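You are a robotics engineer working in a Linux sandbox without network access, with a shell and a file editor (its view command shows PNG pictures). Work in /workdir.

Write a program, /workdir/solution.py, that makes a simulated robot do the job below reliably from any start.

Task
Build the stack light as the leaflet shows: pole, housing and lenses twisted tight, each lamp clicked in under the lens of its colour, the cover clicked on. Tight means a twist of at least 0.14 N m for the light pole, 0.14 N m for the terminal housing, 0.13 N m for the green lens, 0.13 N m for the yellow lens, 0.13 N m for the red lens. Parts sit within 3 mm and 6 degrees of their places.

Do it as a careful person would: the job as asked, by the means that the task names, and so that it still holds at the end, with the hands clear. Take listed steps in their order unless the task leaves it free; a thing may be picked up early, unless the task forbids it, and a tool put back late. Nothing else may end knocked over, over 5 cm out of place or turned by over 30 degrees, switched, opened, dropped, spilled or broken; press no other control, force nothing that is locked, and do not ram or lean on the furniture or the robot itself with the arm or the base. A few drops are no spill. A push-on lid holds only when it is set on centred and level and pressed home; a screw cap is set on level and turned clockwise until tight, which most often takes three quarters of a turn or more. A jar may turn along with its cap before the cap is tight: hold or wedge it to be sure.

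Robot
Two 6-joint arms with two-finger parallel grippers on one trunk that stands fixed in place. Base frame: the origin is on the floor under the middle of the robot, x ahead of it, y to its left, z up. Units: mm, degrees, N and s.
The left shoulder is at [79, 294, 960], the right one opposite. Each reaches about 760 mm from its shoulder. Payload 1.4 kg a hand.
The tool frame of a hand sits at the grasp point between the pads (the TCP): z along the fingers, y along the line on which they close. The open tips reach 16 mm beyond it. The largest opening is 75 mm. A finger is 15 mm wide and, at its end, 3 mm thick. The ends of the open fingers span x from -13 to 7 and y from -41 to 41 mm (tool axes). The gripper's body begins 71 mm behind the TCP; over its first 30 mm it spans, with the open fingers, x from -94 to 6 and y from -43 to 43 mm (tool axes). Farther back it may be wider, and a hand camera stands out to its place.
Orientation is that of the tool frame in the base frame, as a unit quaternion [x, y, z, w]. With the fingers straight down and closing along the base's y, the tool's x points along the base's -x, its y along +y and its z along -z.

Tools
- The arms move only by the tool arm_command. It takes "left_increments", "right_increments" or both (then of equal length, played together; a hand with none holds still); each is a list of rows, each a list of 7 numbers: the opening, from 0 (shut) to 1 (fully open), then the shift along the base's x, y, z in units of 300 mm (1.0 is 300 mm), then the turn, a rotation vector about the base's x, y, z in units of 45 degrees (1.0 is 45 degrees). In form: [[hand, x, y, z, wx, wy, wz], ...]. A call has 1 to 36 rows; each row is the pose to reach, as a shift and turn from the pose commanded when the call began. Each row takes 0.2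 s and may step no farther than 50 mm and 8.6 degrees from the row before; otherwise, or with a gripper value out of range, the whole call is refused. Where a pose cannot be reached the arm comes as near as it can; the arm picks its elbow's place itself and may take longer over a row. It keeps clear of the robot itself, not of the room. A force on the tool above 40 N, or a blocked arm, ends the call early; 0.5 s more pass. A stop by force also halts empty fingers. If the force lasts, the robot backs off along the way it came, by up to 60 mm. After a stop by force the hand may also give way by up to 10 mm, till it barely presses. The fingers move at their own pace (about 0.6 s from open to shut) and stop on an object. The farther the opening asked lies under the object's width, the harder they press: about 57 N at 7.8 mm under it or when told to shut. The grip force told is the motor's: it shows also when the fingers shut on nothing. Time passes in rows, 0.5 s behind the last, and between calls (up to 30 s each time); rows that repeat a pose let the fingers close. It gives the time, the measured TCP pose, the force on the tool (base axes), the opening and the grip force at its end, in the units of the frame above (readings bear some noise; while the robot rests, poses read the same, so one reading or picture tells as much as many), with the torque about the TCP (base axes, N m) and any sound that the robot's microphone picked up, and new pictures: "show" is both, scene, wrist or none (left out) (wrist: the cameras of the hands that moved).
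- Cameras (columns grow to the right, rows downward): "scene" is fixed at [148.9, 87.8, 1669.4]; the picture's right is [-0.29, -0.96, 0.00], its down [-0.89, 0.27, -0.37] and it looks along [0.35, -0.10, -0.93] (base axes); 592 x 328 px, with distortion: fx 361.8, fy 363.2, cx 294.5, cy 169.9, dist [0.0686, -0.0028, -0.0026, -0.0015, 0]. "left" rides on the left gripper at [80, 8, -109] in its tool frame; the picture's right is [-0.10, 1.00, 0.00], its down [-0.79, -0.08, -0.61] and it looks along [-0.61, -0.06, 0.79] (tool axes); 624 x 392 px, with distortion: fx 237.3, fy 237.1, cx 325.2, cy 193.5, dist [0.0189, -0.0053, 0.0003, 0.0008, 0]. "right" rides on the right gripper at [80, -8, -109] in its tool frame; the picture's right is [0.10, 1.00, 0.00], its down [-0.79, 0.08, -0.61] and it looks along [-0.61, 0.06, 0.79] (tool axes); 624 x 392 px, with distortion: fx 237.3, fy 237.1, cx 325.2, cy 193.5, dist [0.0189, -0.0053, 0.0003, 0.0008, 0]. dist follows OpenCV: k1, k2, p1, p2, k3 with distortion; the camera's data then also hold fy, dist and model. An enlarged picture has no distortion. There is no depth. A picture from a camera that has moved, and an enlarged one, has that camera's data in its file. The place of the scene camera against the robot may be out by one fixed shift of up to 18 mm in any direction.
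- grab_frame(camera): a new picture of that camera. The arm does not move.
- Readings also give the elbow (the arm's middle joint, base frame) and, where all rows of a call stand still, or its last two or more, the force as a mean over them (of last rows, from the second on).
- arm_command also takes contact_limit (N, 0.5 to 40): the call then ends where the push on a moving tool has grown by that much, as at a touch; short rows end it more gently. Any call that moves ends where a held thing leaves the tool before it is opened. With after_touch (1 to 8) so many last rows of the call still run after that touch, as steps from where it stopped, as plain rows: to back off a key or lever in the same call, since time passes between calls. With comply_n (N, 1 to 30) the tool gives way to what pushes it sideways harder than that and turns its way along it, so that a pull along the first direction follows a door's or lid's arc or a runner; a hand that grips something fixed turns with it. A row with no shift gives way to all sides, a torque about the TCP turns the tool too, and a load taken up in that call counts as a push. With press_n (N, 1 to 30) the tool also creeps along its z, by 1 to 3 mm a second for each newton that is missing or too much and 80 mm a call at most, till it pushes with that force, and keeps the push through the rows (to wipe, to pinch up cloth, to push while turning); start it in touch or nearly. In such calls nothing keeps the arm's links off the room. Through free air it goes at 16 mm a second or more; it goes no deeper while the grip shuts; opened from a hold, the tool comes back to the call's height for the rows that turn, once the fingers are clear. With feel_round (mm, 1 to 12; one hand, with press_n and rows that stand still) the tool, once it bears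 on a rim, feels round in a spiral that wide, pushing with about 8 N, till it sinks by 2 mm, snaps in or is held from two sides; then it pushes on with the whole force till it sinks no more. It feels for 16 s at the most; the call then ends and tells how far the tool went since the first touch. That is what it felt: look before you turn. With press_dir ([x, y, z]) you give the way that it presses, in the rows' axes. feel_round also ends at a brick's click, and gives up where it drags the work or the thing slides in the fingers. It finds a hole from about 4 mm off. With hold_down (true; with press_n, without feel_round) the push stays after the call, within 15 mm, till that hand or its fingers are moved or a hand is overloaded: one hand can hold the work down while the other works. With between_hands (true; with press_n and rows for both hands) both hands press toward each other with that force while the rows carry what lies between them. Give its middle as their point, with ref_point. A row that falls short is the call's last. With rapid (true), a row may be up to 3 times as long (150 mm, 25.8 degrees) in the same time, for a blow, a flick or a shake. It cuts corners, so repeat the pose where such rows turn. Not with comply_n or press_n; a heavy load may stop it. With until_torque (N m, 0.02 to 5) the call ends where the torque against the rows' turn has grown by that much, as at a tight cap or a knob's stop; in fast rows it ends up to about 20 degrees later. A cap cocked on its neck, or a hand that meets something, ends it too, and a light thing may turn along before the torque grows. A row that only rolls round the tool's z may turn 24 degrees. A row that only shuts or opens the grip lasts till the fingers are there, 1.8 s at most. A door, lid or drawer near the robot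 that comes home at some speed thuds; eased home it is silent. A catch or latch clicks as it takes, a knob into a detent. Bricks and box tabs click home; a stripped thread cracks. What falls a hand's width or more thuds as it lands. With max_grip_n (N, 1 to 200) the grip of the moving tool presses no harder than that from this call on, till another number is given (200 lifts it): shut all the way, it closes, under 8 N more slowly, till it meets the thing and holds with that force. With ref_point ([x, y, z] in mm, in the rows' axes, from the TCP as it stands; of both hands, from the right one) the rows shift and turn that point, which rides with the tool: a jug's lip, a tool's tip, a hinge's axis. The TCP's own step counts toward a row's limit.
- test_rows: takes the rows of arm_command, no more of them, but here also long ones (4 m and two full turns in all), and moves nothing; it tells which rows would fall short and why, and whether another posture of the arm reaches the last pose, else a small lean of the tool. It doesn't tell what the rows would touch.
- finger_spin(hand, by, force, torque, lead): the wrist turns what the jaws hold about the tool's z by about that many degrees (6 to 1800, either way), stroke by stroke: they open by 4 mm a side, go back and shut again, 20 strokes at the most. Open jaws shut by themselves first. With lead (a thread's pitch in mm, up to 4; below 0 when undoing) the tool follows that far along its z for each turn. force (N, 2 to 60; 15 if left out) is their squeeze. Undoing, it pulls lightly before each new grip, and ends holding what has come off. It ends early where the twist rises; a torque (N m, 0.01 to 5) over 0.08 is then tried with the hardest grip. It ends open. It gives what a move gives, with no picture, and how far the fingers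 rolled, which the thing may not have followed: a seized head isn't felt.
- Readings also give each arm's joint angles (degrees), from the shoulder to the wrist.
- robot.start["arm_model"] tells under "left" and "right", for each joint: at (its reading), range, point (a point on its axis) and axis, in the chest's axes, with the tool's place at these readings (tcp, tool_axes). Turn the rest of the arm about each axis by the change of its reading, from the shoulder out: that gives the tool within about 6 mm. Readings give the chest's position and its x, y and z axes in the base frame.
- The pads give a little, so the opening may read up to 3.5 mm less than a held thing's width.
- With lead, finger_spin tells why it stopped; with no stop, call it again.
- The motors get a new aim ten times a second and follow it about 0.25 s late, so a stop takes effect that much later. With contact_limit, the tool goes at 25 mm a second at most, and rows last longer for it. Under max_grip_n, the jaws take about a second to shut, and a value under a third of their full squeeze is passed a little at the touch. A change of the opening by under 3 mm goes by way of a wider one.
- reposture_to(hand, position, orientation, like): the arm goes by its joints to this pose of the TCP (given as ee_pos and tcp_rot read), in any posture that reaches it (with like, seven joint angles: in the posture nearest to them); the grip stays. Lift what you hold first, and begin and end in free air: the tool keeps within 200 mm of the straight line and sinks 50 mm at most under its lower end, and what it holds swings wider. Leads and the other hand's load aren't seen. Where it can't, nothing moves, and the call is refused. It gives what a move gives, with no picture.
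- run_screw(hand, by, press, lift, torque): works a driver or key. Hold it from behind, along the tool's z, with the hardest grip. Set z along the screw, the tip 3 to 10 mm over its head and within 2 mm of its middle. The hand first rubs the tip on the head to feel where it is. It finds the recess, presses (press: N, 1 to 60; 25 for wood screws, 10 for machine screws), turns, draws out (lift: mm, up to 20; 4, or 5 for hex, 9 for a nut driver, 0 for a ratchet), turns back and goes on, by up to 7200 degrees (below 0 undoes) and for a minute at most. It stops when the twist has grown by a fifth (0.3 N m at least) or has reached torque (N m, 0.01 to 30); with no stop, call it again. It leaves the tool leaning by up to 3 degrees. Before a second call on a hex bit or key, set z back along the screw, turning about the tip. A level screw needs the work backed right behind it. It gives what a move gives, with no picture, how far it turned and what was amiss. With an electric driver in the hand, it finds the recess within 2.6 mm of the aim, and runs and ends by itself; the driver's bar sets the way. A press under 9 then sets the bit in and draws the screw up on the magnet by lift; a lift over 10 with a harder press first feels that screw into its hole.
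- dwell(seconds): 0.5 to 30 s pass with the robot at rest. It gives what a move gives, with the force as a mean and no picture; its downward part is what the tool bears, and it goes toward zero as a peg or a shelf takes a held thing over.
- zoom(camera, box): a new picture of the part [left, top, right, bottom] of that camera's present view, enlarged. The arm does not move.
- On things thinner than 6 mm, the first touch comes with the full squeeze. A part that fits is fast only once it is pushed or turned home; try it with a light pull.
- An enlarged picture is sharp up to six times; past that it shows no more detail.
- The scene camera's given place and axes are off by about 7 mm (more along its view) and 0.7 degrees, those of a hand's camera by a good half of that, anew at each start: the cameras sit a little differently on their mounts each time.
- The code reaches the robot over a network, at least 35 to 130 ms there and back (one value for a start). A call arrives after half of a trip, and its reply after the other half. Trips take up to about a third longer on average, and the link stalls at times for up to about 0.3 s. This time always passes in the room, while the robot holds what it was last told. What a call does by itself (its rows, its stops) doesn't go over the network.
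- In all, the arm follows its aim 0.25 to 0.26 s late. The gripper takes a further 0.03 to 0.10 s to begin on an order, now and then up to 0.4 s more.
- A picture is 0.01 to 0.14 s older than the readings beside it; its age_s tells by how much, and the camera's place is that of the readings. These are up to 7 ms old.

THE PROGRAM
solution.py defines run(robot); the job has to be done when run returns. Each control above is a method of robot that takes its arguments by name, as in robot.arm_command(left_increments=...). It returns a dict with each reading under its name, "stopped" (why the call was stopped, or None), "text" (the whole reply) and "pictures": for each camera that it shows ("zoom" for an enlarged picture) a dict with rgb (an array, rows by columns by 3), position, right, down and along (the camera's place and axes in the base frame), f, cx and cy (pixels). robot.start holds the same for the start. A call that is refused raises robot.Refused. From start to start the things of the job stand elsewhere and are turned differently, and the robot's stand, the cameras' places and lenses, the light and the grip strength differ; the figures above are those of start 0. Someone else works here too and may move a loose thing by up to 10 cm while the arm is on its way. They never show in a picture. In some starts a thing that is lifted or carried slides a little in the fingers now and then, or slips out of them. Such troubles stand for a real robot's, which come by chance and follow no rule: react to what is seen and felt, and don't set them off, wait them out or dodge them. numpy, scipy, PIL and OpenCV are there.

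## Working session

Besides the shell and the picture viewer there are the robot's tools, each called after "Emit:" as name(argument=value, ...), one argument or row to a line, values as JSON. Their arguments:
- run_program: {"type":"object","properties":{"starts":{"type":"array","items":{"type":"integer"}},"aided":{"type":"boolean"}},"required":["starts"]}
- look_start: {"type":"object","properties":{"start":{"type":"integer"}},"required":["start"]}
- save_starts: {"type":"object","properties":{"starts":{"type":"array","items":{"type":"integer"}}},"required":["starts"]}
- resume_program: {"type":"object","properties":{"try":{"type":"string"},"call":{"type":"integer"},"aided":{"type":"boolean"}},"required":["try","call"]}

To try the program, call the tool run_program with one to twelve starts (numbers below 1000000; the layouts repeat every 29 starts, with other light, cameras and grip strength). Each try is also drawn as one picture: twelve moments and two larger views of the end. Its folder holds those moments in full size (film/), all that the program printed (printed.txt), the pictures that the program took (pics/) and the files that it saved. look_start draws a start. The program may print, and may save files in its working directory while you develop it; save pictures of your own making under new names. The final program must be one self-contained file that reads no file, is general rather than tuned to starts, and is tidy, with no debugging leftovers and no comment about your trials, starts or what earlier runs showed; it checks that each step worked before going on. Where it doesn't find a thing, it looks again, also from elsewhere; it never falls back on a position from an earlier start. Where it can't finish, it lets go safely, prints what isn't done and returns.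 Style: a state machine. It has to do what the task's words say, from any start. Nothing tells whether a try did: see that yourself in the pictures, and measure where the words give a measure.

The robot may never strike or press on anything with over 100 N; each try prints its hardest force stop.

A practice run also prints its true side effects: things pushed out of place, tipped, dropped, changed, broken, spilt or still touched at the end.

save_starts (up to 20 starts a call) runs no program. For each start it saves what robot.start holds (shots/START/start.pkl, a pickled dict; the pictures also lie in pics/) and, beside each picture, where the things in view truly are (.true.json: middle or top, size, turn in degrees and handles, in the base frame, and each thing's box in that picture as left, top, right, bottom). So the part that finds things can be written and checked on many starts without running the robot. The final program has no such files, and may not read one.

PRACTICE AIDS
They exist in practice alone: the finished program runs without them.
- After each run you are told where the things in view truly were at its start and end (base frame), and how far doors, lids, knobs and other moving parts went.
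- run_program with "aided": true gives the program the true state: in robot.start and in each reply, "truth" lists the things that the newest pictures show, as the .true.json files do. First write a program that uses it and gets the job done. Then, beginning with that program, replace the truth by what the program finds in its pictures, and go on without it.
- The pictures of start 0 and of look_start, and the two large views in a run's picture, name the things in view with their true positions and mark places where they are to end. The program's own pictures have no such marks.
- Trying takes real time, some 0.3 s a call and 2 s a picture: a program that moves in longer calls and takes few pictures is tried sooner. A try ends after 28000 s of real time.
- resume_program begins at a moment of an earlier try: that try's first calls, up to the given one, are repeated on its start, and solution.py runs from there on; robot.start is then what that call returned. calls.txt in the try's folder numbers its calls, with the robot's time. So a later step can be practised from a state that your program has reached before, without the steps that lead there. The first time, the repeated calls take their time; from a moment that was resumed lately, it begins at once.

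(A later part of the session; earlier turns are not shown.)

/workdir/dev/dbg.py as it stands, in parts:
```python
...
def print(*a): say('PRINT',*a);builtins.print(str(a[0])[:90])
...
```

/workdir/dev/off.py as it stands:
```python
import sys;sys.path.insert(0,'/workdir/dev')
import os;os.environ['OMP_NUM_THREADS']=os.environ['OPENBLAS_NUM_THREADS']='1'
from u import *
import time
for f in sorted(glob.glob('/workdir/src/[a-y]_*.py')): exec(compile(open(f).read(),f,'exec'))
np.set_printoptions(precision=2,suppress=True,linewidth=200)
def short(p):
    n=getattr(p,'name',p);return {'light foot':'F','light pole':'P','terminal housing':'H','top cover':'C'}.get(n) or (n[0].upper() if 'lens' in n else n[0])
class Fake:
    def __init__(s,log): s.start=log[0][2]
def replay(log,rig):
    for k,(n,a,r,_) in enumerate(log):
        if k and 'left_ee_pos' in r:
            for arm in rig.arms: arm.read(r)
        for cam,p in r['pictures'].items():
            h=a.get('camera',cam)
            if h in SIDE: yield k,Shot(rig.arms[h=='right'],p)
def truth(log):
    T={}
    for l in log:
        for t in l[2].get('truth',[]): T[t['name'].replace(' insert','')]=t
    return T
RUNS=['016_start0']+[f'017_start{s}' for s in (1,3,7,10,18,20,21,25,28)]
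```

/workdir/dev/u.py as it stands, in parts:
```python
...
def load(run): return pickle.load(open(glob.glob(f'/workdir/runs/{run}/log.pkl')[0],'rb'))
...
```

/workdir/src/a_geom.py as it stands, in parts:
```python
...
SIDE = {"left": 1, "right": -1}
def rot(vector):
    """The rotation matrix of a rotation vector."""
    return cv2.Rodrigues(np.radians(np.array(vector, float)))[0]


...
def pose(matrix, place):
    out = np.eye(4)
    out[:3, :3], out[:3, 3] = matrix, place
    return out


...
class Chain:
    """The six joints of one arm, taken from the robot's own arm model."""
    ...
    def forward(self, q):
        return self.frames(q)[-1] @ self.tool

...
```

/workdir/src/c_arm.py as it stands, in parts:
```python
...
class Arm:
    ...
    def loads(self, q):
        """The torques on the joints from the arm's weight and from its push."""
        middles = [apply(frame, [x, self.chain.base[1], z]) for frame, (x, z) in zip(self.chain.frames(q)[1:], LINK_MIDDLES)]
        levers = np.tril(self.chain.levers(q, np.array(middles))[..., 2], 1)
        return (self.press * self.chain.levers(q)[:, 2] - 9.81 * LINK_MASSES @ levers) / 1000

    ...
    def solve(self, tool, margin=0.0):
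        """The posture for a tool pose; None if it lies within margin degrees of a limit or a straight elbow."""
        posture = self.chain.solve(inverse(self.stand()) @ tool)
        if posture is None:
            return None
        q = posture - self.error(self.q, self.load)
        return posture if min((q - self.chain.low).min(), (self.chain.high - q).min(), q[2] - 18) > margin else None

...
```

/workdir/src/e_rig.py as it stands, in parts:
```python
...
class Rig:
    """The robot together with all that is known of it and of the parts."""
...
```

```bash
cd /workdir; grep -v ' obs ' runs/020_start28/log.txt | cut -c1-170 | grep -v claim | head -175
```

```text
0 0s STATE survey F  
30 52s STATE plan F  F1 P1 H1 g1 G2 y1 Y1 r2 R2 C2
30 52s STATE pick F F left t25 [315.  90. 740.] F1 P1 H1 g1 G2 y1 Y1 r2 R2 C2
38 87s pickmiss [-0.39  0.11  0.99]
39 90s clasp 33.0 34.0
41 93s STATE set_down F  F1 P1 H1 g2 G2 y1 Y2 r2 R3 C2
44 95s inhand [10.26 -0.2  28.79 -0.42  0.   -0.91]
52 109s STATE plan F  F1 P1 H1 g1 G2 y1 Y1 r2 R2 C1
52 109s STATE plan F  F1 P1 H1 g1 G2 y1 Y1 r2 R2 C1
52 109s STATE pick P P left t25 None F1 P1 H1 g1 G2 y1 Y1 r2 R2 C1
60 120s pickmiss [-1.86  0.08 -1.19]
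62 124s pickmiss [-0.36 -0.29  0.01]
63 126s clasp 23.8 25.0
65 130s STATE set_on P  F1 P2 H1 g2 G2 y1 Y1 r2 R2 C2
68 132s inhand [13.31 -0.08 34.58 -0.42 -0.   -0.91]
73 140s gauge P [-1.6   0.68 21.85] [0.17 0.06] ([312.0, 93.0, 811.0], 105.0, 1, [313.0, 92.0], -126.0)
76 144s gauge P [ 0.49 -2.77 14.76] [-0.67  0.5 ] ([313.0, 89.0, 804.0], 105.0, 0, [313.0, 92.0], -126.0)
76 144s trim [ 0.    1.26  0.   -0.41  0.46  0.  ]
79 149s gauge P [ 3.33 -2.68 15.35] [-1.35  0.37] ([316.0, 89.0, 805.0], 105.0, 1, [313.0, 92.0], -126.0)
79 149s trim [ 0.    1.27  0.    0.02 -0.09  0.  ]
80 152s entered (7.384354173886191, 0.6740951292658716)
83 154s gauge P [ 0.16 -0.08  5.81] [-0.42 -0.04] ([313.0, 92.0, 795.0], 105.0, 0, [313.0, 92.0], -126.0)
86 161s STATE twist P  F1 P1 H1 g2 G2 y2 Y2 r2 R3 C2
93 180s friction [ 0.01  0.06 -0.04]
95 180s gauge P [0.07 0.06 5.9 ] [-0.03 -0.03] ([313.0, 92.0, 795.0], 105.0, 0, [313.0, 92.0], -126.0)
97 186s clasp 23.8 25.0
99 190s turn -45.0 [0.28 0.08 0.08] [-2.  -0.2  4.6] 23.8 [ 0.31  2.11 -0.57  0.29  0.34 -1.39]
100 192s turn -90.0 [0.27 0.12 0.11] [-1.   1.1  4.5] 23.8 [ 0.53  2.09 -0.45 -0.06 -0.51 -1.38]
101 194s turn -135.0 [-0.08 -0.06  0.06] [ 1.5 -0.7  5.4] 23.8 [ 0.39 -0.44  1.65 -1.6  -1.42 -1.22]
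102 196s turn -172.5 [0.07 0.12 0.08] [ 1.6 -1.8  5.8] 23.8 [ 0.35 -0.2   1.33 -1.2  -1.41 -0.86]
103 197s turn -210.0 [-0.1   0.18  0.05] [ 1.9 -0.6  5.5] 23.8 [ 0.05 -0.16  1.39 -0.66 -0.35 -1.18]
107 211s friction [ 0.    0.05 -0.08]
109 211s gauge P [0.06 0.08 4.87] [-0.05 -0.07] ([313.0, 92.0, 794.0], -105.0, 0, [313.0, 92.0], -126.0)
111 217s clasp 23.8 25.0
113 220s turn -45.0 [ 0.01 -0.01  0.01] [-1.6  0.8  3.7] 23.8 [ 0.2   2.1  -0.52  0.01  0.79 -1.29]
114 222s turn -90.0 [ 0.01 -0.08  0.06] [-1.9  1.1  3.2] 23.8 [ 0.38  2.07 -0.36 -0.38 -0.41 -1.29]
115 224s turn -135.0 [0.13 0.04 0.07] [ 1.3 -2.6  6.2] 23.8 [ 0.31 -0.21  1.37 -1.99 -1.36 -1.21]
116 226s turn -172.5 [-0.16 -0.19  0.05] [ 0.8 -1.2  5.5] 23.8 [ 0.43 -0.16  1.41 -1.7  -1.64 -1.42]
117 228s turn -210.0 [-0.17  0.23  0.06] [ 1.9 -0.9  5.8] 23.8 [ 0.17 -0.08  1.36 -0.92 -0.75 -1.31]
121 242s friction [-0.02  0.07 -0.02]
123 242s gauge P [0.07 0.1  3.74] [-0.07 -0.1 ] ([313.0, 92.0, 793.0], 45.0, 0, [313.0, 92.0], -126.0)
125 248s clasp 23.8 25.0
127 251s turn -45.0 [0.26 0.09 0.06] [-1.7  0.7  4.3] 23.8 [ 0.31  2.19 -0.65  0.31  0.52 -1.34]
128 253s turn -90.0 [-0.01  0.1   0.06] [-1.3  2.4  3.4] 23.8 [ 0.37  2.11 -0.35 -0.3  -0.55 -1.07]
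129 255s turn -135.0 [-0.17 -0.14  0.05] [0.5 0.2 4.7] 23.8 [ 0.37 -0.3   1.53 -1.95 -1.4  -1.21]
130 257s turn -172.5 [0.13 0.03 0.06] [ 1.2 -2.3  5.8] 23.8 [ 0.41 -0.13  1.4  -1.5  -1.66 -1.19]
131 259s turn -210.0 [-0.03  0.38  0.08] [ 3.7 -0.4  6.1] 23.8 [ 0.06 -0.1   1.4  -0.79 -0.77 -1.11]
135 273s friction [ 0.01  0.   -0.05]
137 273s gauge P [0.07 0.11 2.79] [-0.1  -0.13] ([314.0, 92.0, 792.0], -165.0, 0, [314.0, 92.0], -126.0)
139 279s clasp 23.8 25.0
141 282s turn -45.0 [0.27 0.16 0.06] [-0.5 -0.3  3.2] 23.8 [ 0.28  2.03 -0.43  0.14  0.56 -1.35]
142 284s turn -90.0 [0.21 0.19 0.06] [-0.8  0.5  3.6] 23.8 [ 0.35  2.12 -0.46  0.06 -0.49 -1.57]
143 286s turn -135.0 [ 0.12 -0.13  0.04] [ 1.1 -3.   5.2] 23.8 [ 0.32 -0.32  1.52 -1.72 -1.23 -1.39]
144 288s turn -172.5 [-0.08 -0.16  0.05] [ 1.  -2.   4.9] 23.8 [ 0.3  -0.22  1.42 -1.42 -1.15 -1.39]
145 290s turn -210.0 [-0.45 -0.02  0.03] [0.9 0.9 5.4] 23.8 [ 0.14 -0.24  1.54 -1.1  -0.11 -1.61]
149 304s friction [ 0.01  0.05 -0.02]
151 304s gauge P [0.05 0.1  1.8 ] [-0.1  -0.14] ([314.0, 92.0, 791.0], -15.0, 0, [314.0, 92.0], -126.0)
153 310s clasp 23.8 25.0
155 313s turn -45.0 [0.28 0.08 0.07] [-2.  -0.3  4. ] 23.8 [ 0.19  2.11 -0.56  0.17  0.6  -1.63]
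156 315s turn -90.0 [0.15 0.03 0.04] [-0.8  0.5  4.4] 23.8 [ 0.33  2.06 -0.46 -0.07 -0.5  -1.34]
157 318s turn -135.0 [ 0.24 -0.25  0.05] [ 1.9 -3.   5.6] 23.8 [ 0.32 -0.38  1.55 -1.93 -1.29 -1.3 ]
158 319s turn -172.5 [-0.03 -0.17  0.07] [ 0.8 -1.4  5.7] 23.8 [ 0.25 -0.22  1.4  -1.48 -1.57 -1.56]
159 321s turn -210.0 [-0.29 -0.05  0.1 ] [1.3 0.2 5.5] 23.8 [ 0.08 -0.16  1.36 -0.89 -1.03 -1.47]
163 335s friction [ 0.02  0.02 -0.02]
165 335s gauge P [0.04 0.09 0.8 ] [-0.12 -0.15] ([314.0, 92.0, 790.0], 135.0, 0, [314.0, 92.0], -127.0)
167 341s clasp 23.8 25.0
169 344s turn -45.0 [0.04 0.07 0.32] [-1.   2.4  4.9] 23.8 [ 0.77  1.77 -0.08  0.01  0.56 -2.83]
174 350s gauge P [0.03 0.07 0.59] [-0.11 -0.09] ([318.0, 93.0, 790.0], 93.0, 0, [318.0, 93.0], -137.0)
174 350s STATE plan P  F1 P1 H1 g2 G2 y1 Y2 r2 R3 C2
174 350s STATE pick H H left t25 None F1 P1 H1 g2 G2 y1 Y2 r2 R3 C2
183 369s pickmiss [-1.77  1.25 -2.58]
185 373s pickmiss [-1.21  1.26 -2.48]
187 377s pickmiss [-0.23  0.71 -1.66]
188 379s clasp 48.5 50.0
190 382s STATE set_on H  F1 P1 H3 g2 G2 y2 Y2 r2 R3 C2
193 385s inhand [ 7.96 -0.31 24.18 -0.43  0.01 -0.91]
198 393s gauge H [-0.87  0.3  22.23] [ 0.24 -0.05] ([317.0, 94.0, 853.0], 40.0, 0, [318.0, 93.0], -137.0)
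201 398s gauge H [ 0.65 -0.68 14.18] [-0.64  0.29] ([318.0, 93.0, 845.0], 40.0, 1, [318.0, 93.0], -137.0)
201 398s trim [ 0.    1.14  0.   -0.4  -0.01  0.  ]
204 402s gauge H [ 1.77 -1.42 14.63] [-0.92  0.41] ([319.0, 92.0, 845.0], 40.0, 1, [318.0, 93.0], -137.0)
204 402s trim [ 0.    1.16  0.   -0.12 -0.06  0.  ]
207 407s gauge H [ 1.6  -0.94 14.51] [-0.91  0.28] ([319.0, 93.0, 845.0], 40.0, 1, [318.0, 93.0], -137.0)
207 407s trim [ 0.    1.16  0.   -0.21 -0.14  0.  ]
210 412s gauge H [ 2.2  -1.46 14.84] [-1.03  0.35] ([320.0, 92.0, 845.0], 40.0, 1, [318.0, 93.0], -137.0)
210 412s trim [ 0.    1.18  0.   -0.05 -0.14  0.  ]
213 416s gauge H [ 2.52 -1.34 14.89] [-1.15  0.3 ] ([320.0, 92.0, 845.0], 40.0, 1, [318.0, 93.0], -137.0)
213 416s trim [ 0.    1.18  0.   -0.01 -0.23  0.  ]
216 421s gauge H [ 2.41 -1.57 14.98] [-1.1   0.33] ([320.0, 92.0, 846.0], 40.0, 1, [318.0, 93.0], -137.0)
216 421s trim [ 0.    1.2   0.   -0.01 -0.15  0.  ]
218 427s entered (6.6109329026122605, 1.11862551069156)
221 430s gauge H [-0.17 -0.07  5.12] [-0.06 -0.06] ([317.0, 94.0, 836.0], 40.0, 0, [318.0, 94.0], -137.0)
224 436s STATE twist H  F1 P1 H1 g2 G2 y2 Y2 r3 R3 C2
231 456s friction [ 0.01  0.04 -0.03]
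233 456s gauge H [0.11 0.26 5.05] [-0.19 -0.11] ([318.0, 94.0, 836.0], 40.0, 0, [318.0, 94.0], -137.0)
235 462s clasp 48.8 50.0
237 465s turn -45.0 [ 0.1  -0.03  0.07] [-3.1  0.3  3.3] 48.8 [ 0.33  2.09 -0.48  0.29  0.46 -1.39]
238 467s turn -90.0 [-0.02 -0.06  0.05] [-2.2  1.7  4.7] 48.8 [ 0.34  1.93 -0.22 -0.19 -0.62 -1.24]
239 469s turn -135.0 [0.12 0.09 0.09] [ 2.1 -2.2  6.1] 48.8 [ 0.29 -0.19  1.27 -1.19 -1.41 -1.32]
240 471s turn -172.5 [0.11 0.   0.04] [ 0.6 -0.9  5.4] 48.8 [ 0.29 -0.15  1.29 -1.34 -1.73 -1.19]
241 473s turn -210.0 [-0.04  0.03  0.11] [ 1.4 -0.7  4.3] 48.8 [ 0.13 -0.08  1.3  -0.68 -0.92 -1.2 ]
245 486s friction [ 0.01  0.03 -0.06]
247 486s gauge H [0.1  0.27 4.09] [-0.11 -0.16] ([318.0, 94.0, 835.0], -169.0, 0, [318.0, 94.0], -137.0)
249 493s clasp 48.8 50.0
251 496s turn -45.0 [ 0.02 -0.03  0.09] [-1.7  1.   4.3] 48.8 [ 0.22  2.18 -0.56  0.25  0.78 -1.54]
252 498s turn -90.0 [ 0.04 -0.07  0.07] [-1.9  2.2  3.8] 48.8 [ 0.34  2.19 -0.54 -0.03 -0.26 -1.13]
253 500s turn -135.0 [-0.04 -0.04  0.07] [ 1.7 -1.4  5.9] 48.8 [ 0.29 -0.32  1.56 -1.85 -1.   -1.25]
254 502s turn -172.5 [0.1  0.05 0.08] [ 0.9 -1.9  7.1] 48.8 [ 0.34 -0.16  1.42 -1.48 -1.28 -1.28]
255 504s turn -210.0 [0.04 0.12 0.06] [ 0.8 -0.7  7. ] 48.8 [ 0.11 -0.21  1.53 -1.01 -0.56 -1.22]
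259 517s friction [ 0.    0.04 -0.04]
261 517s gauge H [0.11 0.29 3.1 ] [-0.09 -0.2 ] ([318.0, 94.0, 834.0], -19.0, 0, [318.0, 94.0], -137.0)
263 524s clasp 48.8 50.0
265 527s turn -45.0 [ 0.02 -0.14  0.06] [-2.7  0.3  3.6] 48.8 [ 0.31  2.12 -0.57  0.29  0.68 -1.16]
266 529s turn -90.0 [-0.06  0.03  0.07] [-1.2  2.7  4.5] 48.8 [ 0.43  2.14 -0.48 -0.06 -0.49 -1.26]
267 531s turn -135.0 [0.1  0.1  0.09] [ 1.4 -1.4  5.3] 48.8 [ 0.4  -0.19  1.39 -1.62 -1.29 -1.32]
268 533s turn -172.5 [0.14 0.02 0.04] [ 1.4 -0.8  5.8] 48.8 [ 0.39 -0.22  1.54 -1.71 -1.6  -1.2 ]
269 534s turn -210.0 [0.1  0.22 0.05] [ 1.1 -1.5  5.8] 48.8 [ 0.07 -0.12  1.44 -0.92 -0.54 -1.22]
273 548s friction [ 0.    0.05 -0.02]
275 548s gauge H [0.12 0.29 2.08] [-0.09 -0.21] ([318.0, 94.0, 833.0], 131.0, 0, [318.0, 94.0], -138.0)
277 555s clasp 48.8 50.0
279 558s turn -45.0 [ 0.06 -0.12  0.05] [-2.   0.7  4.1] 48.8 [ 0.36  2.04 -0.39  0.12  0.67 -1.38]
280 560s turn -90.0 [0.15 0.09 0.06] [-1.   0.   4.1] 48.8 [ 0.27  2.16 -0.52  0.08 -0.43 -1.32]
281 562s turn -135.0 [ 0.13 -0.02  0.05] [ 0.7 -2.3  6.3] 48.8 [ 0.22 -0.37  1.6  -1.58 -1.25 -1.51]
282 564s turn -172.5 [ 0.01 -0.07  0.09] [-0.2 -1.2  6.2] 48.8 [ 0.21 -0.22  1.46 -1.44 -1.29 -1.56]
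283 566s turn -210.0 [-0.07 -0.01  0.04] [ 0.6 -0.1  6.4] 48.8 [ 0.07 -0.15  1.42 -1.02 -0.43 -1.52]
287 579s friction [ 0.    0.03 -0.06]
289 579s gauge H [0.12 0.3  1.04] [-0.09 -0.22] ([318.0, 94.0, 832.0], -79.0, 0, [318.0, 94.0], -138.0)
291 586s clasp 48.8 50.0
293 589s turn -45.0 [-0.13 -0.28  0.03] [-3.1  1.4  3.3] 48.8 [ 0.22  2.04 -0.41  0.08  0.78 -1.28]
294 591s turn -90.0 [-0.17 -0.3   0.02] [-2.5  2.8  4.4] 48.8 [ 0.43  2.06 -0.36 -0.18 -0.34 -1.31]
295 593s turn -135.0 [ 0.04 -0.05  0.09] [ 1.3 -0.7  5.7] 48.8 [ 0.39 -0.5   1.69 -2.07 -1.29 -1.51]
296 594s turn -172.5 [ 0.06 -0.05  0.06] [ 1.5 -1.4  6.3] 48.8 [ 0.33 -0.39  1.64 -1.7  -1.78 -1.6 ]
297 596s turn -210.0 [0.06 0.03 0.09] [ 2.  -1.3  5.9] 48.8 [ 0.05 -0.19  1.44 -0.88 -1.65 -1.42]
301 610s friction [ 0.01  0.02 -0.04]
303 610s gauge H [0.12 0.29 0.03] [-0.09 -0.24] ([318.0, 94.0, 831.0], 72.0, 0, [318.0, 94.0], -138.0)
305 616s clasp 48.8 50.0
307 620s turn -45.0 [-0.05 -0.07  0.43] [-1.4  0.9  4.7] 48.8 [ 0.8   1.92 -0.19  0.2   0.6  -3.05]
312 625s gauge H [ 0.12  0.27 -0.19] [-0.11 -0.24] ([323.0, 96.0, 830.0], 30.0, 0, [323.0, 96.0], -147.0)
312 625s STATE plan H  F1 P1 H1 g2 G2 y2 Y2 r3 R3 C2
312 625s STATE pick g g left t25 None F1 P1 H1 g2 G2 y2 Y2 r3 R3 C2
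320 639s pickmiss [-1.08 -1.12  1.21]
322 643s pickmiss [ 0.36 -1.77  1.84]
324 647s pickmiss [ 0.39 -1.45  1.95]
325 649s clasp 13.9 16.0
327 652s STATE set_on g  F1 P1 H1 g4 G2 y2 Y2 r3 R3 C2
330 655s inhand [13.29 -0.21 31.07 -0.42  0.01 -0.91]
335 661s gauge g [-0.26 -0.9  22.83] [ 0.32 -0.16] ([322.0, 95.0, 880.0], -82.0, 1, [323.0, 96.0], -147.0)
338 666s gauge g [ 1.68 -1.01 14.76] [-0.82  0.29] ([324.0, 95.0, 872.0], -82.0, 1, [323.0, 96.0], -147.0)
338 666s trim [ 0.    1.16  0.   -0.05 -0.13  0.  ]
341 670s gauge g [ 1.59 -1.55 15.  ] [-0.86  0.33] ([324.0, 94.0, 872.0], -82.0, 1, [323.0, 96.0], -147.0)
341 670s trim [ 0.    1.2   0.   -0.01  0.01  0.  ]
342 673s entered (7.53629956085127, 0.2875840790465718)
345 676s gauge g [ 0.38 -0.42  1.52] [-0.44 -0.19] ([323.0, 95.0, 859.0], -82.0, 1, [323.0, 96.0], -147.0)
345 676s STATE press g  F1 P1 H1 g1 G2 y2 Y2 r3 R3 C2
346 677s REPLY ['heard: snap']
349 679s gauge g [ 0.54 -0.3   0.2 ] [-0.89  0.3 ] ([323.0, 96.0, 858.0], -82.0, 1, [323.0, 96.0], -147.0)
354 685s gauge g [ 0.56 -0.27  0.03] [-0.7   0.85] ([323.0, 96.0, 858.0], -82.0, 0, [323.0, 96.0], -147.0)
354 685s STATE plan g  F1 P1 H1 g1 G2 y2 Y2 r3 R3 C2
354 685s STATE pick G G right t25 None F1 P1 H1 g1 G2 y2 Y2 r3 R3 C2
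362 702s pickmiss [0.96 0.33 1.89]
364 706s pickmiss [-1.04 -0.57 -1.37]
366 710s pickmiss [2.01 0.42 2.87]
367 711s clasp 48.8 50.0
369 715s STATE set_on G  F1 P1 H1 g1 G3 y2 Y2 r3 R3 C2
373 724s inhand [15.19  0.08 32.69 -0.43 -0.   -0.9 ]
378 733s gauge G [-1.2   0.01 15.87] [0.07 0.15] ([322.0, 96.0, 886.0], 163.0, 0, [323.0, 96.0], -147.0)
381 738s gauge G [-1.79  0.35  9.21] [-0.04 -0.17] ([321.0, 96.0, 879.0], 164.0, 1, [323.0, 96.0], -147.0)
381 738s trim [ 0.    0.52  0.   -0.35  0.47  0.  ]
384 742s gauge G [ 0.21 -0.09  9.64] [-0.46 -0.11] ([323.0, 96.0, 880.0], 163.0, 1, [323.0, 96.0], -147.0)
384 742s trim [ 0.    0.56  0.   -0.21 -0.08  0.  ]
387 747s gauge G [0.2  0.6  9.83] [-0.49 -0.23] ([323.0, 96.0, 880.0], 163.0, 1, [323.0, 96.0], -147.0)
387 747s trim [ 0.    0.56  0.   -0.09  0.03  0.  ]
388 750s entered (7.5013444782187655, 0.2536592198145733)
391 752s gauge G [0.18 0.49 4.62] [-0.42 -0.03] ([323.0, 96.0, 875.0], 163.0, 1, [323.0, 96.0], -147.0)
394 754s gauge G [-0.43  0.33 16.09] [0.05 0.43] ([322.0, 96.0, 886.0], 163.0, 0, [323.0, 96.0], -147.0)
397 759s gauge G [-0.64  0.55  9.85] [-0.15 -0.3 ] ([322.0, 96.0, 880.0], 163.0, 1, [323.0, 96.0], -147.0)
```

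View /workdir/runs/020_start28/film.png

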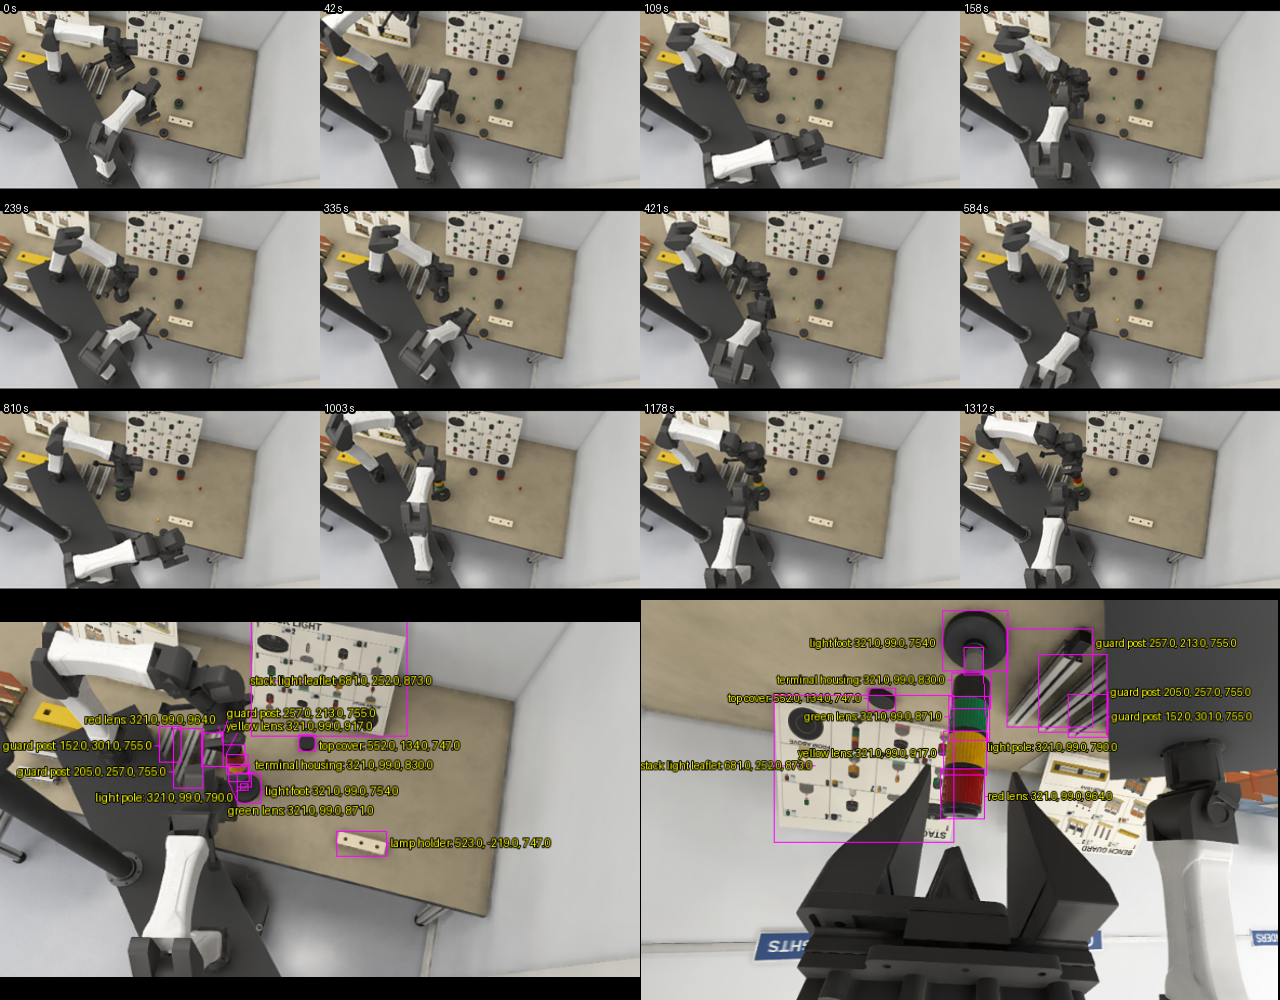

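```bash
cd /workdir; grep -v ' obs ' runs/020_start28/log.txt | sed 's/F1 P1.*//; s/(\[.*//' | grep -v claim | tail -n +176 | grep -v 'friction\|clasp' | awk '/trim/{printf " | %s %s", $(NF-3), $(NF-2); next}{printf "\n%s",substr($0,1,75)}' ; echo; grep ' obs ' runs/020_start28/log.txt | tail -22
```

```text
 | -0.2 0.23
400 764s gauge G [ 0.06 -0.1   9.97] [-0.28 -0.21]  | -0.25 -0.05
403 769s gauge G [ 0.2   0.43 10.38] [-0.33 -0.32]  | -0.15 0.
406 774s gauge G [-0.09  0.06 10.35] [-0.23 -0.26]  | -0.26 0.01
409 778s gauge G [ 0.02  0.49 10.66] [-0.27 -0.33]  | -0.18 0.05
412 783s gauge G [ 0.04  0.64 10.89] [-0.25 -0.39]  | -0.16 0.07
414 790s entered (5.104882252756565, 0.42670529861755474)
417 792s gauge G [0.13 0.78 4.09] [-0.05 -0.19] 
420 799s STATE twist G  
429 823s gauge G [0.12 0.04 1.19] [0.02 0.28] 
433 833s turn -45.0 [-0.1  -0.08  0.06] [-1.3  0.7  3.8] 48.5 [ 0.29  1.96 
434 835s turn -90.0 [-0.23 -0.07  0.18] [-3.2  2.1  4.1] 48.5 [ 0.55  1.88 
435 837s turn -135.0 [-0.02 -0.11  0.38] [-0.6 -1.3  6.4] 48.5 [ 0.59 -0.39
440 842s gauge G [0.07 0.03 0.18] [0.06 0.29] 
440 842s STATE plan G  
440 842s STATE pick y y left t25 None 
448 857s pickmiss [ 1.2  -1.98  5.97]
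450 862s pickmiss [ 0.31 -1.87  3.01]
452 865s pickmiss [ 0.62 -2.28  4.74]
455 871s STATE set_on y  
458 875s inhand [15.6  -0.64 33.28 -0.44  0.02 -0.9 ]
463 881s gauge y [ 1.18  0.93 22.47] [-0.52  0.34] 
466 886s gauge y [ 0.33 -1.   15.35] [-0.79  0.43]  | -0.1 0.13
469 890s gauge y [ 0.24 -0.32 15.42] [-0.83  0.18]  | -0.22 -0.01
472 895s gauge y [ 0.15 -0.09 15.5 ] [-0.81  0.11]  | -0.27 -0.04
475 900s gauge y [ 0.61 -1.37 16.09] [-0.92  0.33]  | -0.04 0.15
478 905s gauge y [ 0.77 -1.03 16.16] [-0.95  0.24]  | -0.06 0.05
479 908s entered (5.448471590251952, 0.694043034410017)
480 910s REPLY ['heard: snap']
482 910s gauge y [ 0.15 -0.19  0.12] [-0.09 -0.38] 
482 910s STATE press y  
486 913s gauge y [ 0.32 -0.26  0.04] [-0.33 -0.15] 
491 920s gauge y [ 1.04 -0.79 -1.57] [-0.22  0.06] 
491 920s STATE plan y  
491 920s STATE pick Y Y right t25 None 
499 932s pickmiss [-1.82  0.08 -1.93]
501 936s pickmiss [0.64 0.18 0.17]
504 942s STATE set_on Y  
508 950s inhand [12.65  0.11 30.62 -0.42 -0.   -0.91]
513 959s gauge Y [-1.41 -2.35 10.35] [0.59 1.12] 
516 964s gauge Y [-0.94 -0.07  9.36] [-0.03 -0.16]  | -0.24 0.21
519 968s gauge Y [0.74 0.32 9.82] [-0.37 -0.23]  | 0.02 -0.14
522 973s gauge Y [-0.7   0.14  9.6 ] [-0.1  -0.19]  | -0.18 0.18
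525 978s gauge Y [-0.61  0.08  9.82] [-0.1  -0.21]  | -0.19 0.15
528 983s gauge Y [-0.48  0.36 10.12] [-0.13 -0.27]  | -0.13 0.16
531 987s gauge Y [-0.16 -0.48 10.09] [-0.17 -0.1 ]  | -0.25 -0.05
533 994s entered (9.05249766947806, 0.7587583092096778)
536 996s gauge Y [-0.18  1.24  5.09] [-0.06 -0.26] 
539 998s gauge Y [-0.69  0.21 17.21] [0.15 0.07] 
542 1003s gauge Y [-0.07 -0.24  8.72] [0. 0.]  | -0.15 -0.03
545 1008s gauge Y [-0.35 -0.55  8.77] [0.06 0.07]  | -0.25 -0.01
548 1013s gauge Y [-0.56 -0.52  8.98] [0.09 0.04]  | -0.27 0.05
551 1017s gauge Y [-0.69 -0.63  9.01] [0.14 0.08]  | -0.31 0.06
554 1022s gauge Y [-0.27  0.02  9.52] [ 0.05 -0.09]  | -0.15 0.06
557 1027s gauge Y [-0.24  0.26  9.71] [ 0.06 -0.15]  | -0.11 0.09
559 1034s entered (6.288317174347649, 0.6982324615331176)
562 1036s gauge Y [0.02 0.09 1.1 ] [-0.01  0.02] 
565 1042s STATE twist Y  
574 1067s gauge Y [-0.05  0.04  1.21] [-0.11  0.2 ] 
578 1077s turn -45.0 [-0.04 -0.27  0.  ] [-3.1  1.   1.5] 48.8 [ 0.35  1.9 
579 1079s turn -90.0 [-0.17 -0.18  0.19] [-2.6  3.2  3. ] 48.8 [ 0.57  1.82
580 1081s turn -135.0 [ 0.03 -0.16  0.21] [-0.2 -1.6  5.1] 48.8 [ 0.52 -0.3
581 1083s turn -172.5 [-0.03  0.04  0.44] [ 2. -1.  6.] 48.8 [ 0.77 -0.5   
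586 1088s gauge Y [-0.06  0.04  0.16] [-0.11  0.14] 
586 1088s STATE plan Y  
586 1088s STATE pick r r right t54 [360. -75. 740.] 
595 1110s pickmiss [2.14 2.36 6.78]
597 1114s pickmiss [0.5  1.4  3.51]
599 1118s pickmiss [2.13 1.48 5.8 ]
602 1123s STATE set_down r  
605 1129s inhand [24.8  -0.53 25.2  -0.81  0.02 -0.58]
613 1142s STATE plan r  
613 1142s STATE pick r r left t25 None 
622 1161s pickmiss [-0.01  0.58 -1.12]
625 1167s STATE set_on r  
628 1170s inhand [10.13 -0.25 29.09 -0.4   0.01 -0.91]
633 1178s gauge r [-0.08  0.08 24.64] [-0.11  0.08] 
636 1183s gauge r [-0.91 -1.08 14.78] [-0.6   0.55]  | -0.08 0.39
639 1188s gauge r [ 0.08 -0.32 14.98] [-0.88  0.25]  | -0.01 0.03
640 1190s entered (3.5729268765928524, 0.30280340077303197)
641 1193s REPLY ['heard: snap']
643 1193s gauge r [ 0.3  -0.25  0.17] [-0.31  0.07] 
643 1193s STATE press r  
647 1196s gauge r [ 0.44 -0.31  0.14] [-0.69  0.37] 
652 1203s gauge r [ 0.43 -0.33  0.04] [-0.78  0.79] 
652 1203s STATE plan r  F1 P0 H1 g3 G1 y1 Y1 r1 R3 C2
652 1203s STATE pick R R left t48 [435. -45. 740.] F1 P0 H1 g3 G1 y1 Y1 r1 
660 1216s pickmiss [ 1.79 -1.22  6.67]
662 1220s pickmiss [ 2.63 -1.48  7.95]
664 1224s pickmiss [ 2.41 -1.48  7.82]
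667 1230s STATE set_down R  
671 1238s inhand [27.35  0.   27.9  -0.75  0.   -0.66]
679 1252s STATE plan R  
679 1252s STATE pick R R left t25 None 
687 1264s pickmiss [ 0.76 -0.64  3.03]
689 1268s pickmiss [ 0.86 -0.68  2.85]
691 1272s pickmiss [ 0.94 -0.79  2.72]
694 1278s STATE set_on R  
697 1282s inhand [14.69 -0.07 32.41 -0.43 -0.   -0.9 ]
702 1290s gauge R [-0.15  0.35 17.43] [ 0.04 -0.23] 
705 1295s gauge R [-0.44 -0.63 12.41] [-0.78  0.64]  | -0.06 0.19
708 1300s gauge R [ 0.38 -0.13 12.54] [-0.94  0.55]  | 0. -0.08
709 1303s entered (3.1585999355548524, 0.19687203630578354)
712 1305s gauge R [-0.09 -0.07  1.19] [ 0.05 -0.12] 
715 1312s STATE twist R  
715 1312s PRINT twist (red lens): a pose is out of reach
715 1312s STATE recover R  
715 1312s real 1783.65 cpu 96.18
664 1224s obs left x2.4 R0.89
670 1238s obs left x1.0 R0.20 C1.00
671 1238s obs left x2.5 R0.12
673 1240s obs left x1.0 R0.20 C0.76
679 1252s obs left x1.8 R0.89
681 1256s obs left x1.0 R0.97
682 1256s obs left x2.2 R0.79
685 1261s obs left x2.1 R0.89
687 1264s obs left x2.1 R0.88
689 1268s obs left x2.1 R0.88
691 1272s obs left x2.1 R0.86
696 1282s obs left x1.0 G0.80 Y0.99 r0.77 R0.99 C1.00
697 1282s obs left x2.1 Y1.00 r0.92 R0.92 C1.00
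699 1287s obs right x1.0 F1.00 P0.98 H1.00 G0.98 Y0.99 r0.74 R0.94 C1.00
701 1290s obs left x1.4 F0.92 H0.73 G0.95 Y0.99 R0.99 C1.00
702 1290s obs right x3.5 G0.97 Y0.95 r0.70 R0.91
704 1295s obs left x1.4 F1.00 H0.83 G0.96 Y0.98 R0.96 C1.00
705 1295s obs right x3.7 G0.97 Y0.96 r0.40 R0.89
707 1300s obs left x1.4 F1.00 H0.84 G0.96 Y0.97 R0.96 C1.00
708 1300s obs right x3.7 G1.00 Y0.97 r0.60 R0.89
711 1305s obs left x1.6 F0.94 H0.81 G0.96 Y0.98 R0.91 C1.00
712 1305s obs right x4.1 G1.00 Y0.97 R0.85
```

```bash
cd /workdir; tail -12 runs/020_start3/log.txt | cut -c1-200;  grep -v ' obs \|turn\|friction\|clasp\|claim' runs/020_start0/log.txt | cut -c1-110
```

```text
30 51s STATE plan F  F1 P1 H1 g2 G1 y2 Y1 r1 R1 C1
30 51s STATE pick F F left t48 [330.  90. 740.] F1 P1 H1 g2 G1 y2 Y1 r1 R1 C1
32 81s obs left x1.0 F0.95 r1.00
33 81s obs left x1.5 F0.93
36 86s obs left x2.5 F0.92
38 90s obs left x2.5 F0.89
38 90s pickmiss [-0.94 -0.08  0.76]
39 92s clasp 32.9 34.0
41 96s REPLY ['stopped in row 9 (left hand): the arm was blocked; the commanded pose is now the measured one']
42 97s PRINT pick (light foot): stopped in row 9 (left hand): the arm was blocked; the commanded pose is now the measured one
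42 97s STATE recover F  F4t9 P1 H1 g2 G1 y2 Y1 r1 R1 C1
42 97s real 131.85 cpu 26.02
0 0s STATE survey F  
30 51s STATE plan F  F2 P3 H2 g4 G4 y3 Y3 r3 R4 C3
30 51s STATE plan F  F2 P3 H2 g4 G4 y3 Y3 r3 R4 C3
30 51s STATE pick P P left t25 None F2 P3 H2 g4 G4 y3 Y3 r3 R4 C3
38 83s pickmiss [ 0.25 -0.57 -0.18]
41 89s STATE set_on P  F3 P4 H2 g4 G4 y3 Y3 r4 R4 C3
44 92s inhand [14.29 -0.12 33.85 -0.42  0.   -0.91]
49 100s gauge P [-0.77  0.9  21.07] [-0.13 -0.16] ([332.0, 151.0, 810.0], 153.0, 0, [333.0, 150.0], -127.0)
52 105s gauge P [ 2.12 -1.81 15.36] [-0.9   0.53] ([335.0, 149.0, 805.0], 153.0, 1, [333.0, 150.0], -127.0)
52 105s trim [ 0.    1.41  0.   -0.41  0.17  0.  ]
55 110s gauge P [ 2.17 -1.77 15.46] [-0.92  0.52] ([335.0, 149.0, 805.0], 153.0, 1, [333.0, 150.0], -127.0)
55 110s trim [ 0.    1.43  0.   -0.42  0.15  0.  ]
58 114s gauge P [ 4.18 -2.19 15.94] [-1.31  0.62] ([337.0, 148.0, 805.0], 153.0, 1, [333.0, 150.0], -127.0)
58 114s trim [ 0.    1.43  0.   -0.01 -0.01  0.  ]
59 117s entered (7.373627947551641, 0.4344599270976411)
62 120s gauge P [-0.05  0.09  5.81] [-0.22  0.26] ([333.0, 150.0, 795.0], 153.0, 0, [333.0, 150.0], -127.0)
65 126s STATE twist P  F3 P3 H2 g4 G4 y3 Y3 r4 R4 C3
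73 138s gauge P [-0.    0.16  5.82] [-0.    0.02] ([333.0, 150.0, 795.0], 153.0, 0, [333.0, 150.0], -127.0)
87 169s gauge P [0.02 0.14 4.83] [-0.04 -0.05] ([333.0, 151.0, 794.0], -56.0, 0, [333.0, 151.0], -128.0)
101 201s gauge P [0.02 0.12 3.81] [-0.07 -0.11] ([333.0, 151.0, 793.0], 93.0, 0, [333.0, 151.0], -129.0)
115 232s gauge P [0.02 0.1  2.83] [-0.08 -0.16] ([333.0, 151.0, 792.0], -117.0, 0, [333.0, 151.0], -129.0)
129 263s gauge P [0.01 0.08 1.83] [-0.09 -0.18] ([333.0, 151.0, 791.0], 34.0, 0, [333.0, 151.0], -129.0)
143 295s gauge P [0.01 0.07 0.81] [-0.09 -0.2 ] ([333.0, 151.0, 790.0], -176.0, 0, [333.0, 151.0], -129.0)
152 310s gauge P [0.01 0.07 0.59] [-0.1  -0.14] ([336.0, 152.0, 790.0], 141.0, 0, [336.0, 152.0], -139.0)
152 310s STATE plan P  F3 P3 H2 g4 G5 y3 Y3 r4 R4 C3
152 310s STATE pick H H left t25 None F3 P3 H2 g4 G5 y3 Y3 r4 R4 C3
155 322s STATE plan H  F3 P3 H?[210.0, 96.0, 760.0]t0 g4 G4 y3 Y3 r4 R4 C3
155 322s STATE search H  F3 P3 H?[210.0, 96.0, 760.0]t0 g4 G4 y3 Y3 r4 R4 C3
165 353s STATE plan H  F3 P3 H2 g4 G5 y3 Y3 r4 R4 C3
165 353s PRINT plan (terminal housing): no way to fetch it was found
165 353s STATE recover H  F3 P3 H2 g4 G5 y3 Y3 r4 R4 C3
165 353s real 435.0 cpu 35.54
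```

```bash
cd /workdir; for s in 28 3; do grep ramp runs/017_start$s/log.txt | cut -d' ' -f4-; echo; done; for s in 0 1 3; do cat runs/019_start$s/log.txt | head -5; done
```

```text
[0.41 0.77 0.6  0.63 0.51 0.48] [ 0.33  0.12  0.01 -0.01  0.24  0.09]
[0.54 1.02 0.8  0.84 0.68 0.64] [0.35 0.15 0.06 0.11 0.23 0.09]
[0.68 1.28 1.   1.05 0.85 0.8 ] [0.37 0.4  0.21 0.21 0.22 0.3 ]
[0.81 1.54 1.2  1.26 1.02 0.96] [0.36 0.48 0.29 0.31 0.22 0.39]
[0.95 1.79 1.4  1.47 1.19 1.12] [0.48 0.78 0.52 0.54 0.31 0.4 ]
[1.08 2.05 1.6  1.68 1.36 1.28] [0.5  1.03 0.62 0.99 0.4  0.6 ]
[1.22 2.3  1.8  1.89 1.53 1.44] [0.86 1.14 1.04 1.   0.82 0.69]
[1.35 2.56 2.   2.1  1.7  1.6 ] [0.98 1.58 1.12 1.34 0.91 1.1 ]
[1.49 2.82 2.2  2.31 1.87 1.76] [0.96 2.02 1.69 1.66 0.92 1.09]
[0.27 0.51 0.4  0.42 0.34 0.32] [0.67 1.8  1.57 1.57 0.82 0.89]
[0.14 0.26 0.2  0.21 0.17 0.16] [0.43 1.63 1.31 1.38 0.74 0.49]
[0. 0. 0. 0. 0. 0.] [0.43 1.26 1.11 1.14 0.74 0.49]
[-0.14 -0.26 -0.2  -0.21 -0.17 -0.16] [0.4  1.03 0.9  0.87 0.7  0.3 ]
[-0.27 -0.51 -0.4  -0.42 -0.34 -0.32] [0.36 0.87 0.64 0.66 0.73 0.29]
[-0.41 -0.77 -0.6  -0.63 -0.51 -0.48] [0.13 0.65 0.53 0.59 0.28 0.  ]
[-0.54 -1.02 -0.8  -0.84 -0.68 -0.64] [ 0.06  0.52  0.27  0.45  0.32 -0.01]
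[-0.68 -1.28 -1.   -1.05 -0.85 -0.8 ] [-0.14 -0.01  0.13 -0.16  0.02 -0.31]
[-0.81 -1.54 -1.2  -1.26 -1.02 -0.96] [-0.23  0.02 -0.27 -0.19 -0.09 -0.4 ]
[-0.95 -1.79 -1.4  -1.47 -1.19 -1.12] [-0.37 -0.42 -0.29 -0.47 -0.26 -0.61]
[-1.08 -2.05 -1.6  -1.68 -1.36 -1.28] [-0.52 -0.68 -0.36 -0.78 -0.39 -0.9 ]

[0.41 0.77 0.6  0.63 0.51 0.48] [ 0.29  0.11  0.   -0.    0.21  0.1 ]
[0.54 1.02 0.8  0.84 0.68 0.64] [0.29 0.12 0.03 0.01 0.21 0.1 ]
[0.68 1.28 1.   1.05 0.85 0.8 ] [0.29 0.29 0.08 0.09 0.2  0.2 ]
[0.81 1.54 1.2  1.26 1.02 0.96] [0.34 0.75 0.15 0.3  0.23 0.19]
[0.95 1.79 1.4  1.47 1.19 1.12] [0.38 1.   0.41 0.5  0.31 0.2 ]
[1.08 2.05 1.6  1.68 1.36 1.28] [0.69 1.31 0.51 0.9  0.31 0.5 ]
[1.22 2.3  1.8  1.89 1.53 1.44] [0.88 1.28 1.21 0.92 0.41 0.7 ]
[1.35 2.56 2.   2.1  1.7  1.6 ] [0.87 1.43 1.41 1.08 0.42 0.8 ]
[1.49 2.82 2.2  2.31 1.87 1.76] [1.11 1.97 1.4  1.53 0.89 1.  ]
[0.27 0.51 0.4  0.42 0.34 0.32] [0.75 1.85 1.35 1.4  0.67 0.91]
[0.14 0.26 0.2  0.21 0.17 0.16] [0.69 1.64 1.22 1.08 0.71 0.9 ]
[0. 0. 0. 0. 0. 0.] [0.52 1.23 1.01 0.88 0.65 0.69]
[-0.14 -0.26 -0.2  -0.21 -0.17 -0.16] [0.49 1.25 0.92 0.87 0.61 0.7 ]
[-0.27 -0.51 -0.4  -0.42 -0.34 -0.32] [0.39 1.03 0.74 0.61 0.61 0.5 ]
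[-0.41 -0.77 -0.6  -0.63 -0.51 -0.48] [0.39 0.86 0.53 0.48 0.61 0.5 ]
[-0.54 -1.02 -0.8  -0.84 -0.68 -0.64] [-0.18  0.34  0.51  0.07  0.39  0.1 ]
[-0.68 -1.28 -1.   -1.05 -0.85 -0.8 ] [-0.19  0.35 -0.03  0.11  0.39  0.1 ]
[-0.81 -1.54 -1.2  -1.26 -1.02 -0.96] [-0.32  0.14 -0.44 -0.08  0.21 -0.2 ]
[-0.95 -1.79 -1.4  -1.47 -1.19 -1.12] [-0.52 -0.44 -0.48 -0.23 -0.09 -0.3 ]
[-1.08 -2.05 -1.6  -1.68 -1.36 -1.28] [-0.51 -0.66 -0.54 -0.38 -0.1  -0.3 ]

46 215s 8x2 [0.01 0.19 0.25 0.04 0.   0.06] [0.12 0.2  0.18 0.14 0.05 0.08]
46 215s 16x1 [0.02 0.38 0.07 0.18 0.02 0.07] [0.07 0.12 0.21 0.33 0.19 0.18]
46 215s 10x1 [-0.04  0.29  0.17  0.22  0.14  0.1 ] [0.13 0.15 0.26 0.3  0.17 0.24]
46 215s 14x2 [0.07 0.3  0.17 0.07 0.05 0.11] [0.07 0.09 0.18 0.09 0.05 0.1 ]
46 215s 28x1 [-0.04  0.29  0.15  0.01 -0.01  0.16] [0.1  0.13 0.21 0.17 0.21 0.13]
46 214s 8x2 [ 0.04  0.16  0.21 -0.03  0.2  -0.01] [0.12 0.1  0.2  0.1  0.12 0.13]
46 214s 16x1 [0.08 0.32 0.03 0.15 0.12 0.05] [0.09 0.19 0.19 0.36 0.33 0.09]
46 214s 10x1 [0.15 0.37 0.09 0.23 0.26 0.19] [0.12 0.16 0.28 0.26 0.29 0.15]
46 214s 14x2 [ 0.02  0.25  0.13  0.04  0.1  -0.01] [0.06 0.11 0.16 0.18 0.16 0.1 ]
46 214s 28x1 [-0.    0.29  0.08 -0.05 -0.02  0.07] [0.09 0.1  0.13 0.11 0.29 0.11]
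46 216s 8x2 [-0.03  0.26  0.09  0.07  0.   -0.07] [0.1  0.1  0.09 0.05 0.09 0.06]
46 216s 16x1 [ 0.05  0.35  0.08  0.16  0.08 -0.05] [0.15 0.15 0.15 0.22 0.12 0.15]
46 216s 10x1 [-0.14  0.3   0.07  0.22  0.19  0.09] [0.17 0.12 0.26 0.31 0.12 0.2 ]
46 216s 14x2 [-0.    0.2   0.08  0.12  0.03 -0.07] [0.06 0.12 0.12 0.07 0.07 0.09]
46 216s 28x1 [-0.13  0.32  0.09  0.02  0.01  0.03] [0.13 0.21 0.13 0.19 0.15 0.17]
```

```bash
cd /workdir/dev; cat > jl.py <<'E'
from off import *
def aims(run):
    "yield (n,hand,rows(aims),q_before,q_after,reply) for each arm_command"
    log=load(run);ch={h:Chain(log[0][2],h) for h in SIDE};Q=lambda r,h:np.delete(r[h+'_joint angles'],2)
    aim={h:Q(log[0][2],h) for h in SIDE};last=log[0][2]
    for n,(name,k,r) in log.items():
        if r is None: continue
        if name=='arm_command':
            h='left' if 'left_increments' in k else 'right';T=ch[h].forward(aim[h])
            rows=np.array([ch[h].solve(pose(rot(np.array(x[4:])*45)@T[:3,:3],T[:3,3]+np.array(x[1:4])*300)) for x in k[h+'_increments']])
            aim[h]=rows[-1];yield n,h,rows,Q(last,h),Q(r,h),r
        if name=='reposture_to': aim[k['hand']]=Q(last,k['hand'])
        if 'left_ee_pos' in r: last=r
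if __name__=='__main__':
  for run in sys.argv[1:]:
    rig=Rig(Fake(load(run)))
    for n,h,rows,q0,q,r in sorted(aims(run),key=lambda x:x[1]):
        if len(rows)==17 and np.allclose(rows[0],rows[1]) and abs(rows[0]-rows[2])[1]>3.2:
            print(n,h[0],q-rows[-1],'from',(q0-rows[-1])[1:4],'load',rig.arms[h=='right'].loads(q)[1:4],round(abs(rows[0]-rows[-1])[1]/1.4,2))
E
python3 jl.py 020_start28 020_start0 020_start3
```

```text
Traceback (most recent call last):
  File "/workdir/dev/jl.py", line 17, in <module>
    for n,h,rows,q0,q,r in sorted(aims(run),key=lambda x:x[1]):
                           ~~~~~~^^^^^^^^^^^^^^^^^^^^^^^^^^^^^
  File "/workdir/dev/jl.py", line 10, in aims
    rows=np.array([ch[h].solve(pose(rot(np.array(x[4:])*45)@T[:3,:3],T[:3,3]+np.array(x[1:4])*300)) for x in k[h+'_increments']])
ValueError: setting an array element with a sequence. The requested array has an inhomogeneous shape after 1 dimensions. The detected shape was (23,) + inhomogeneous part.
```

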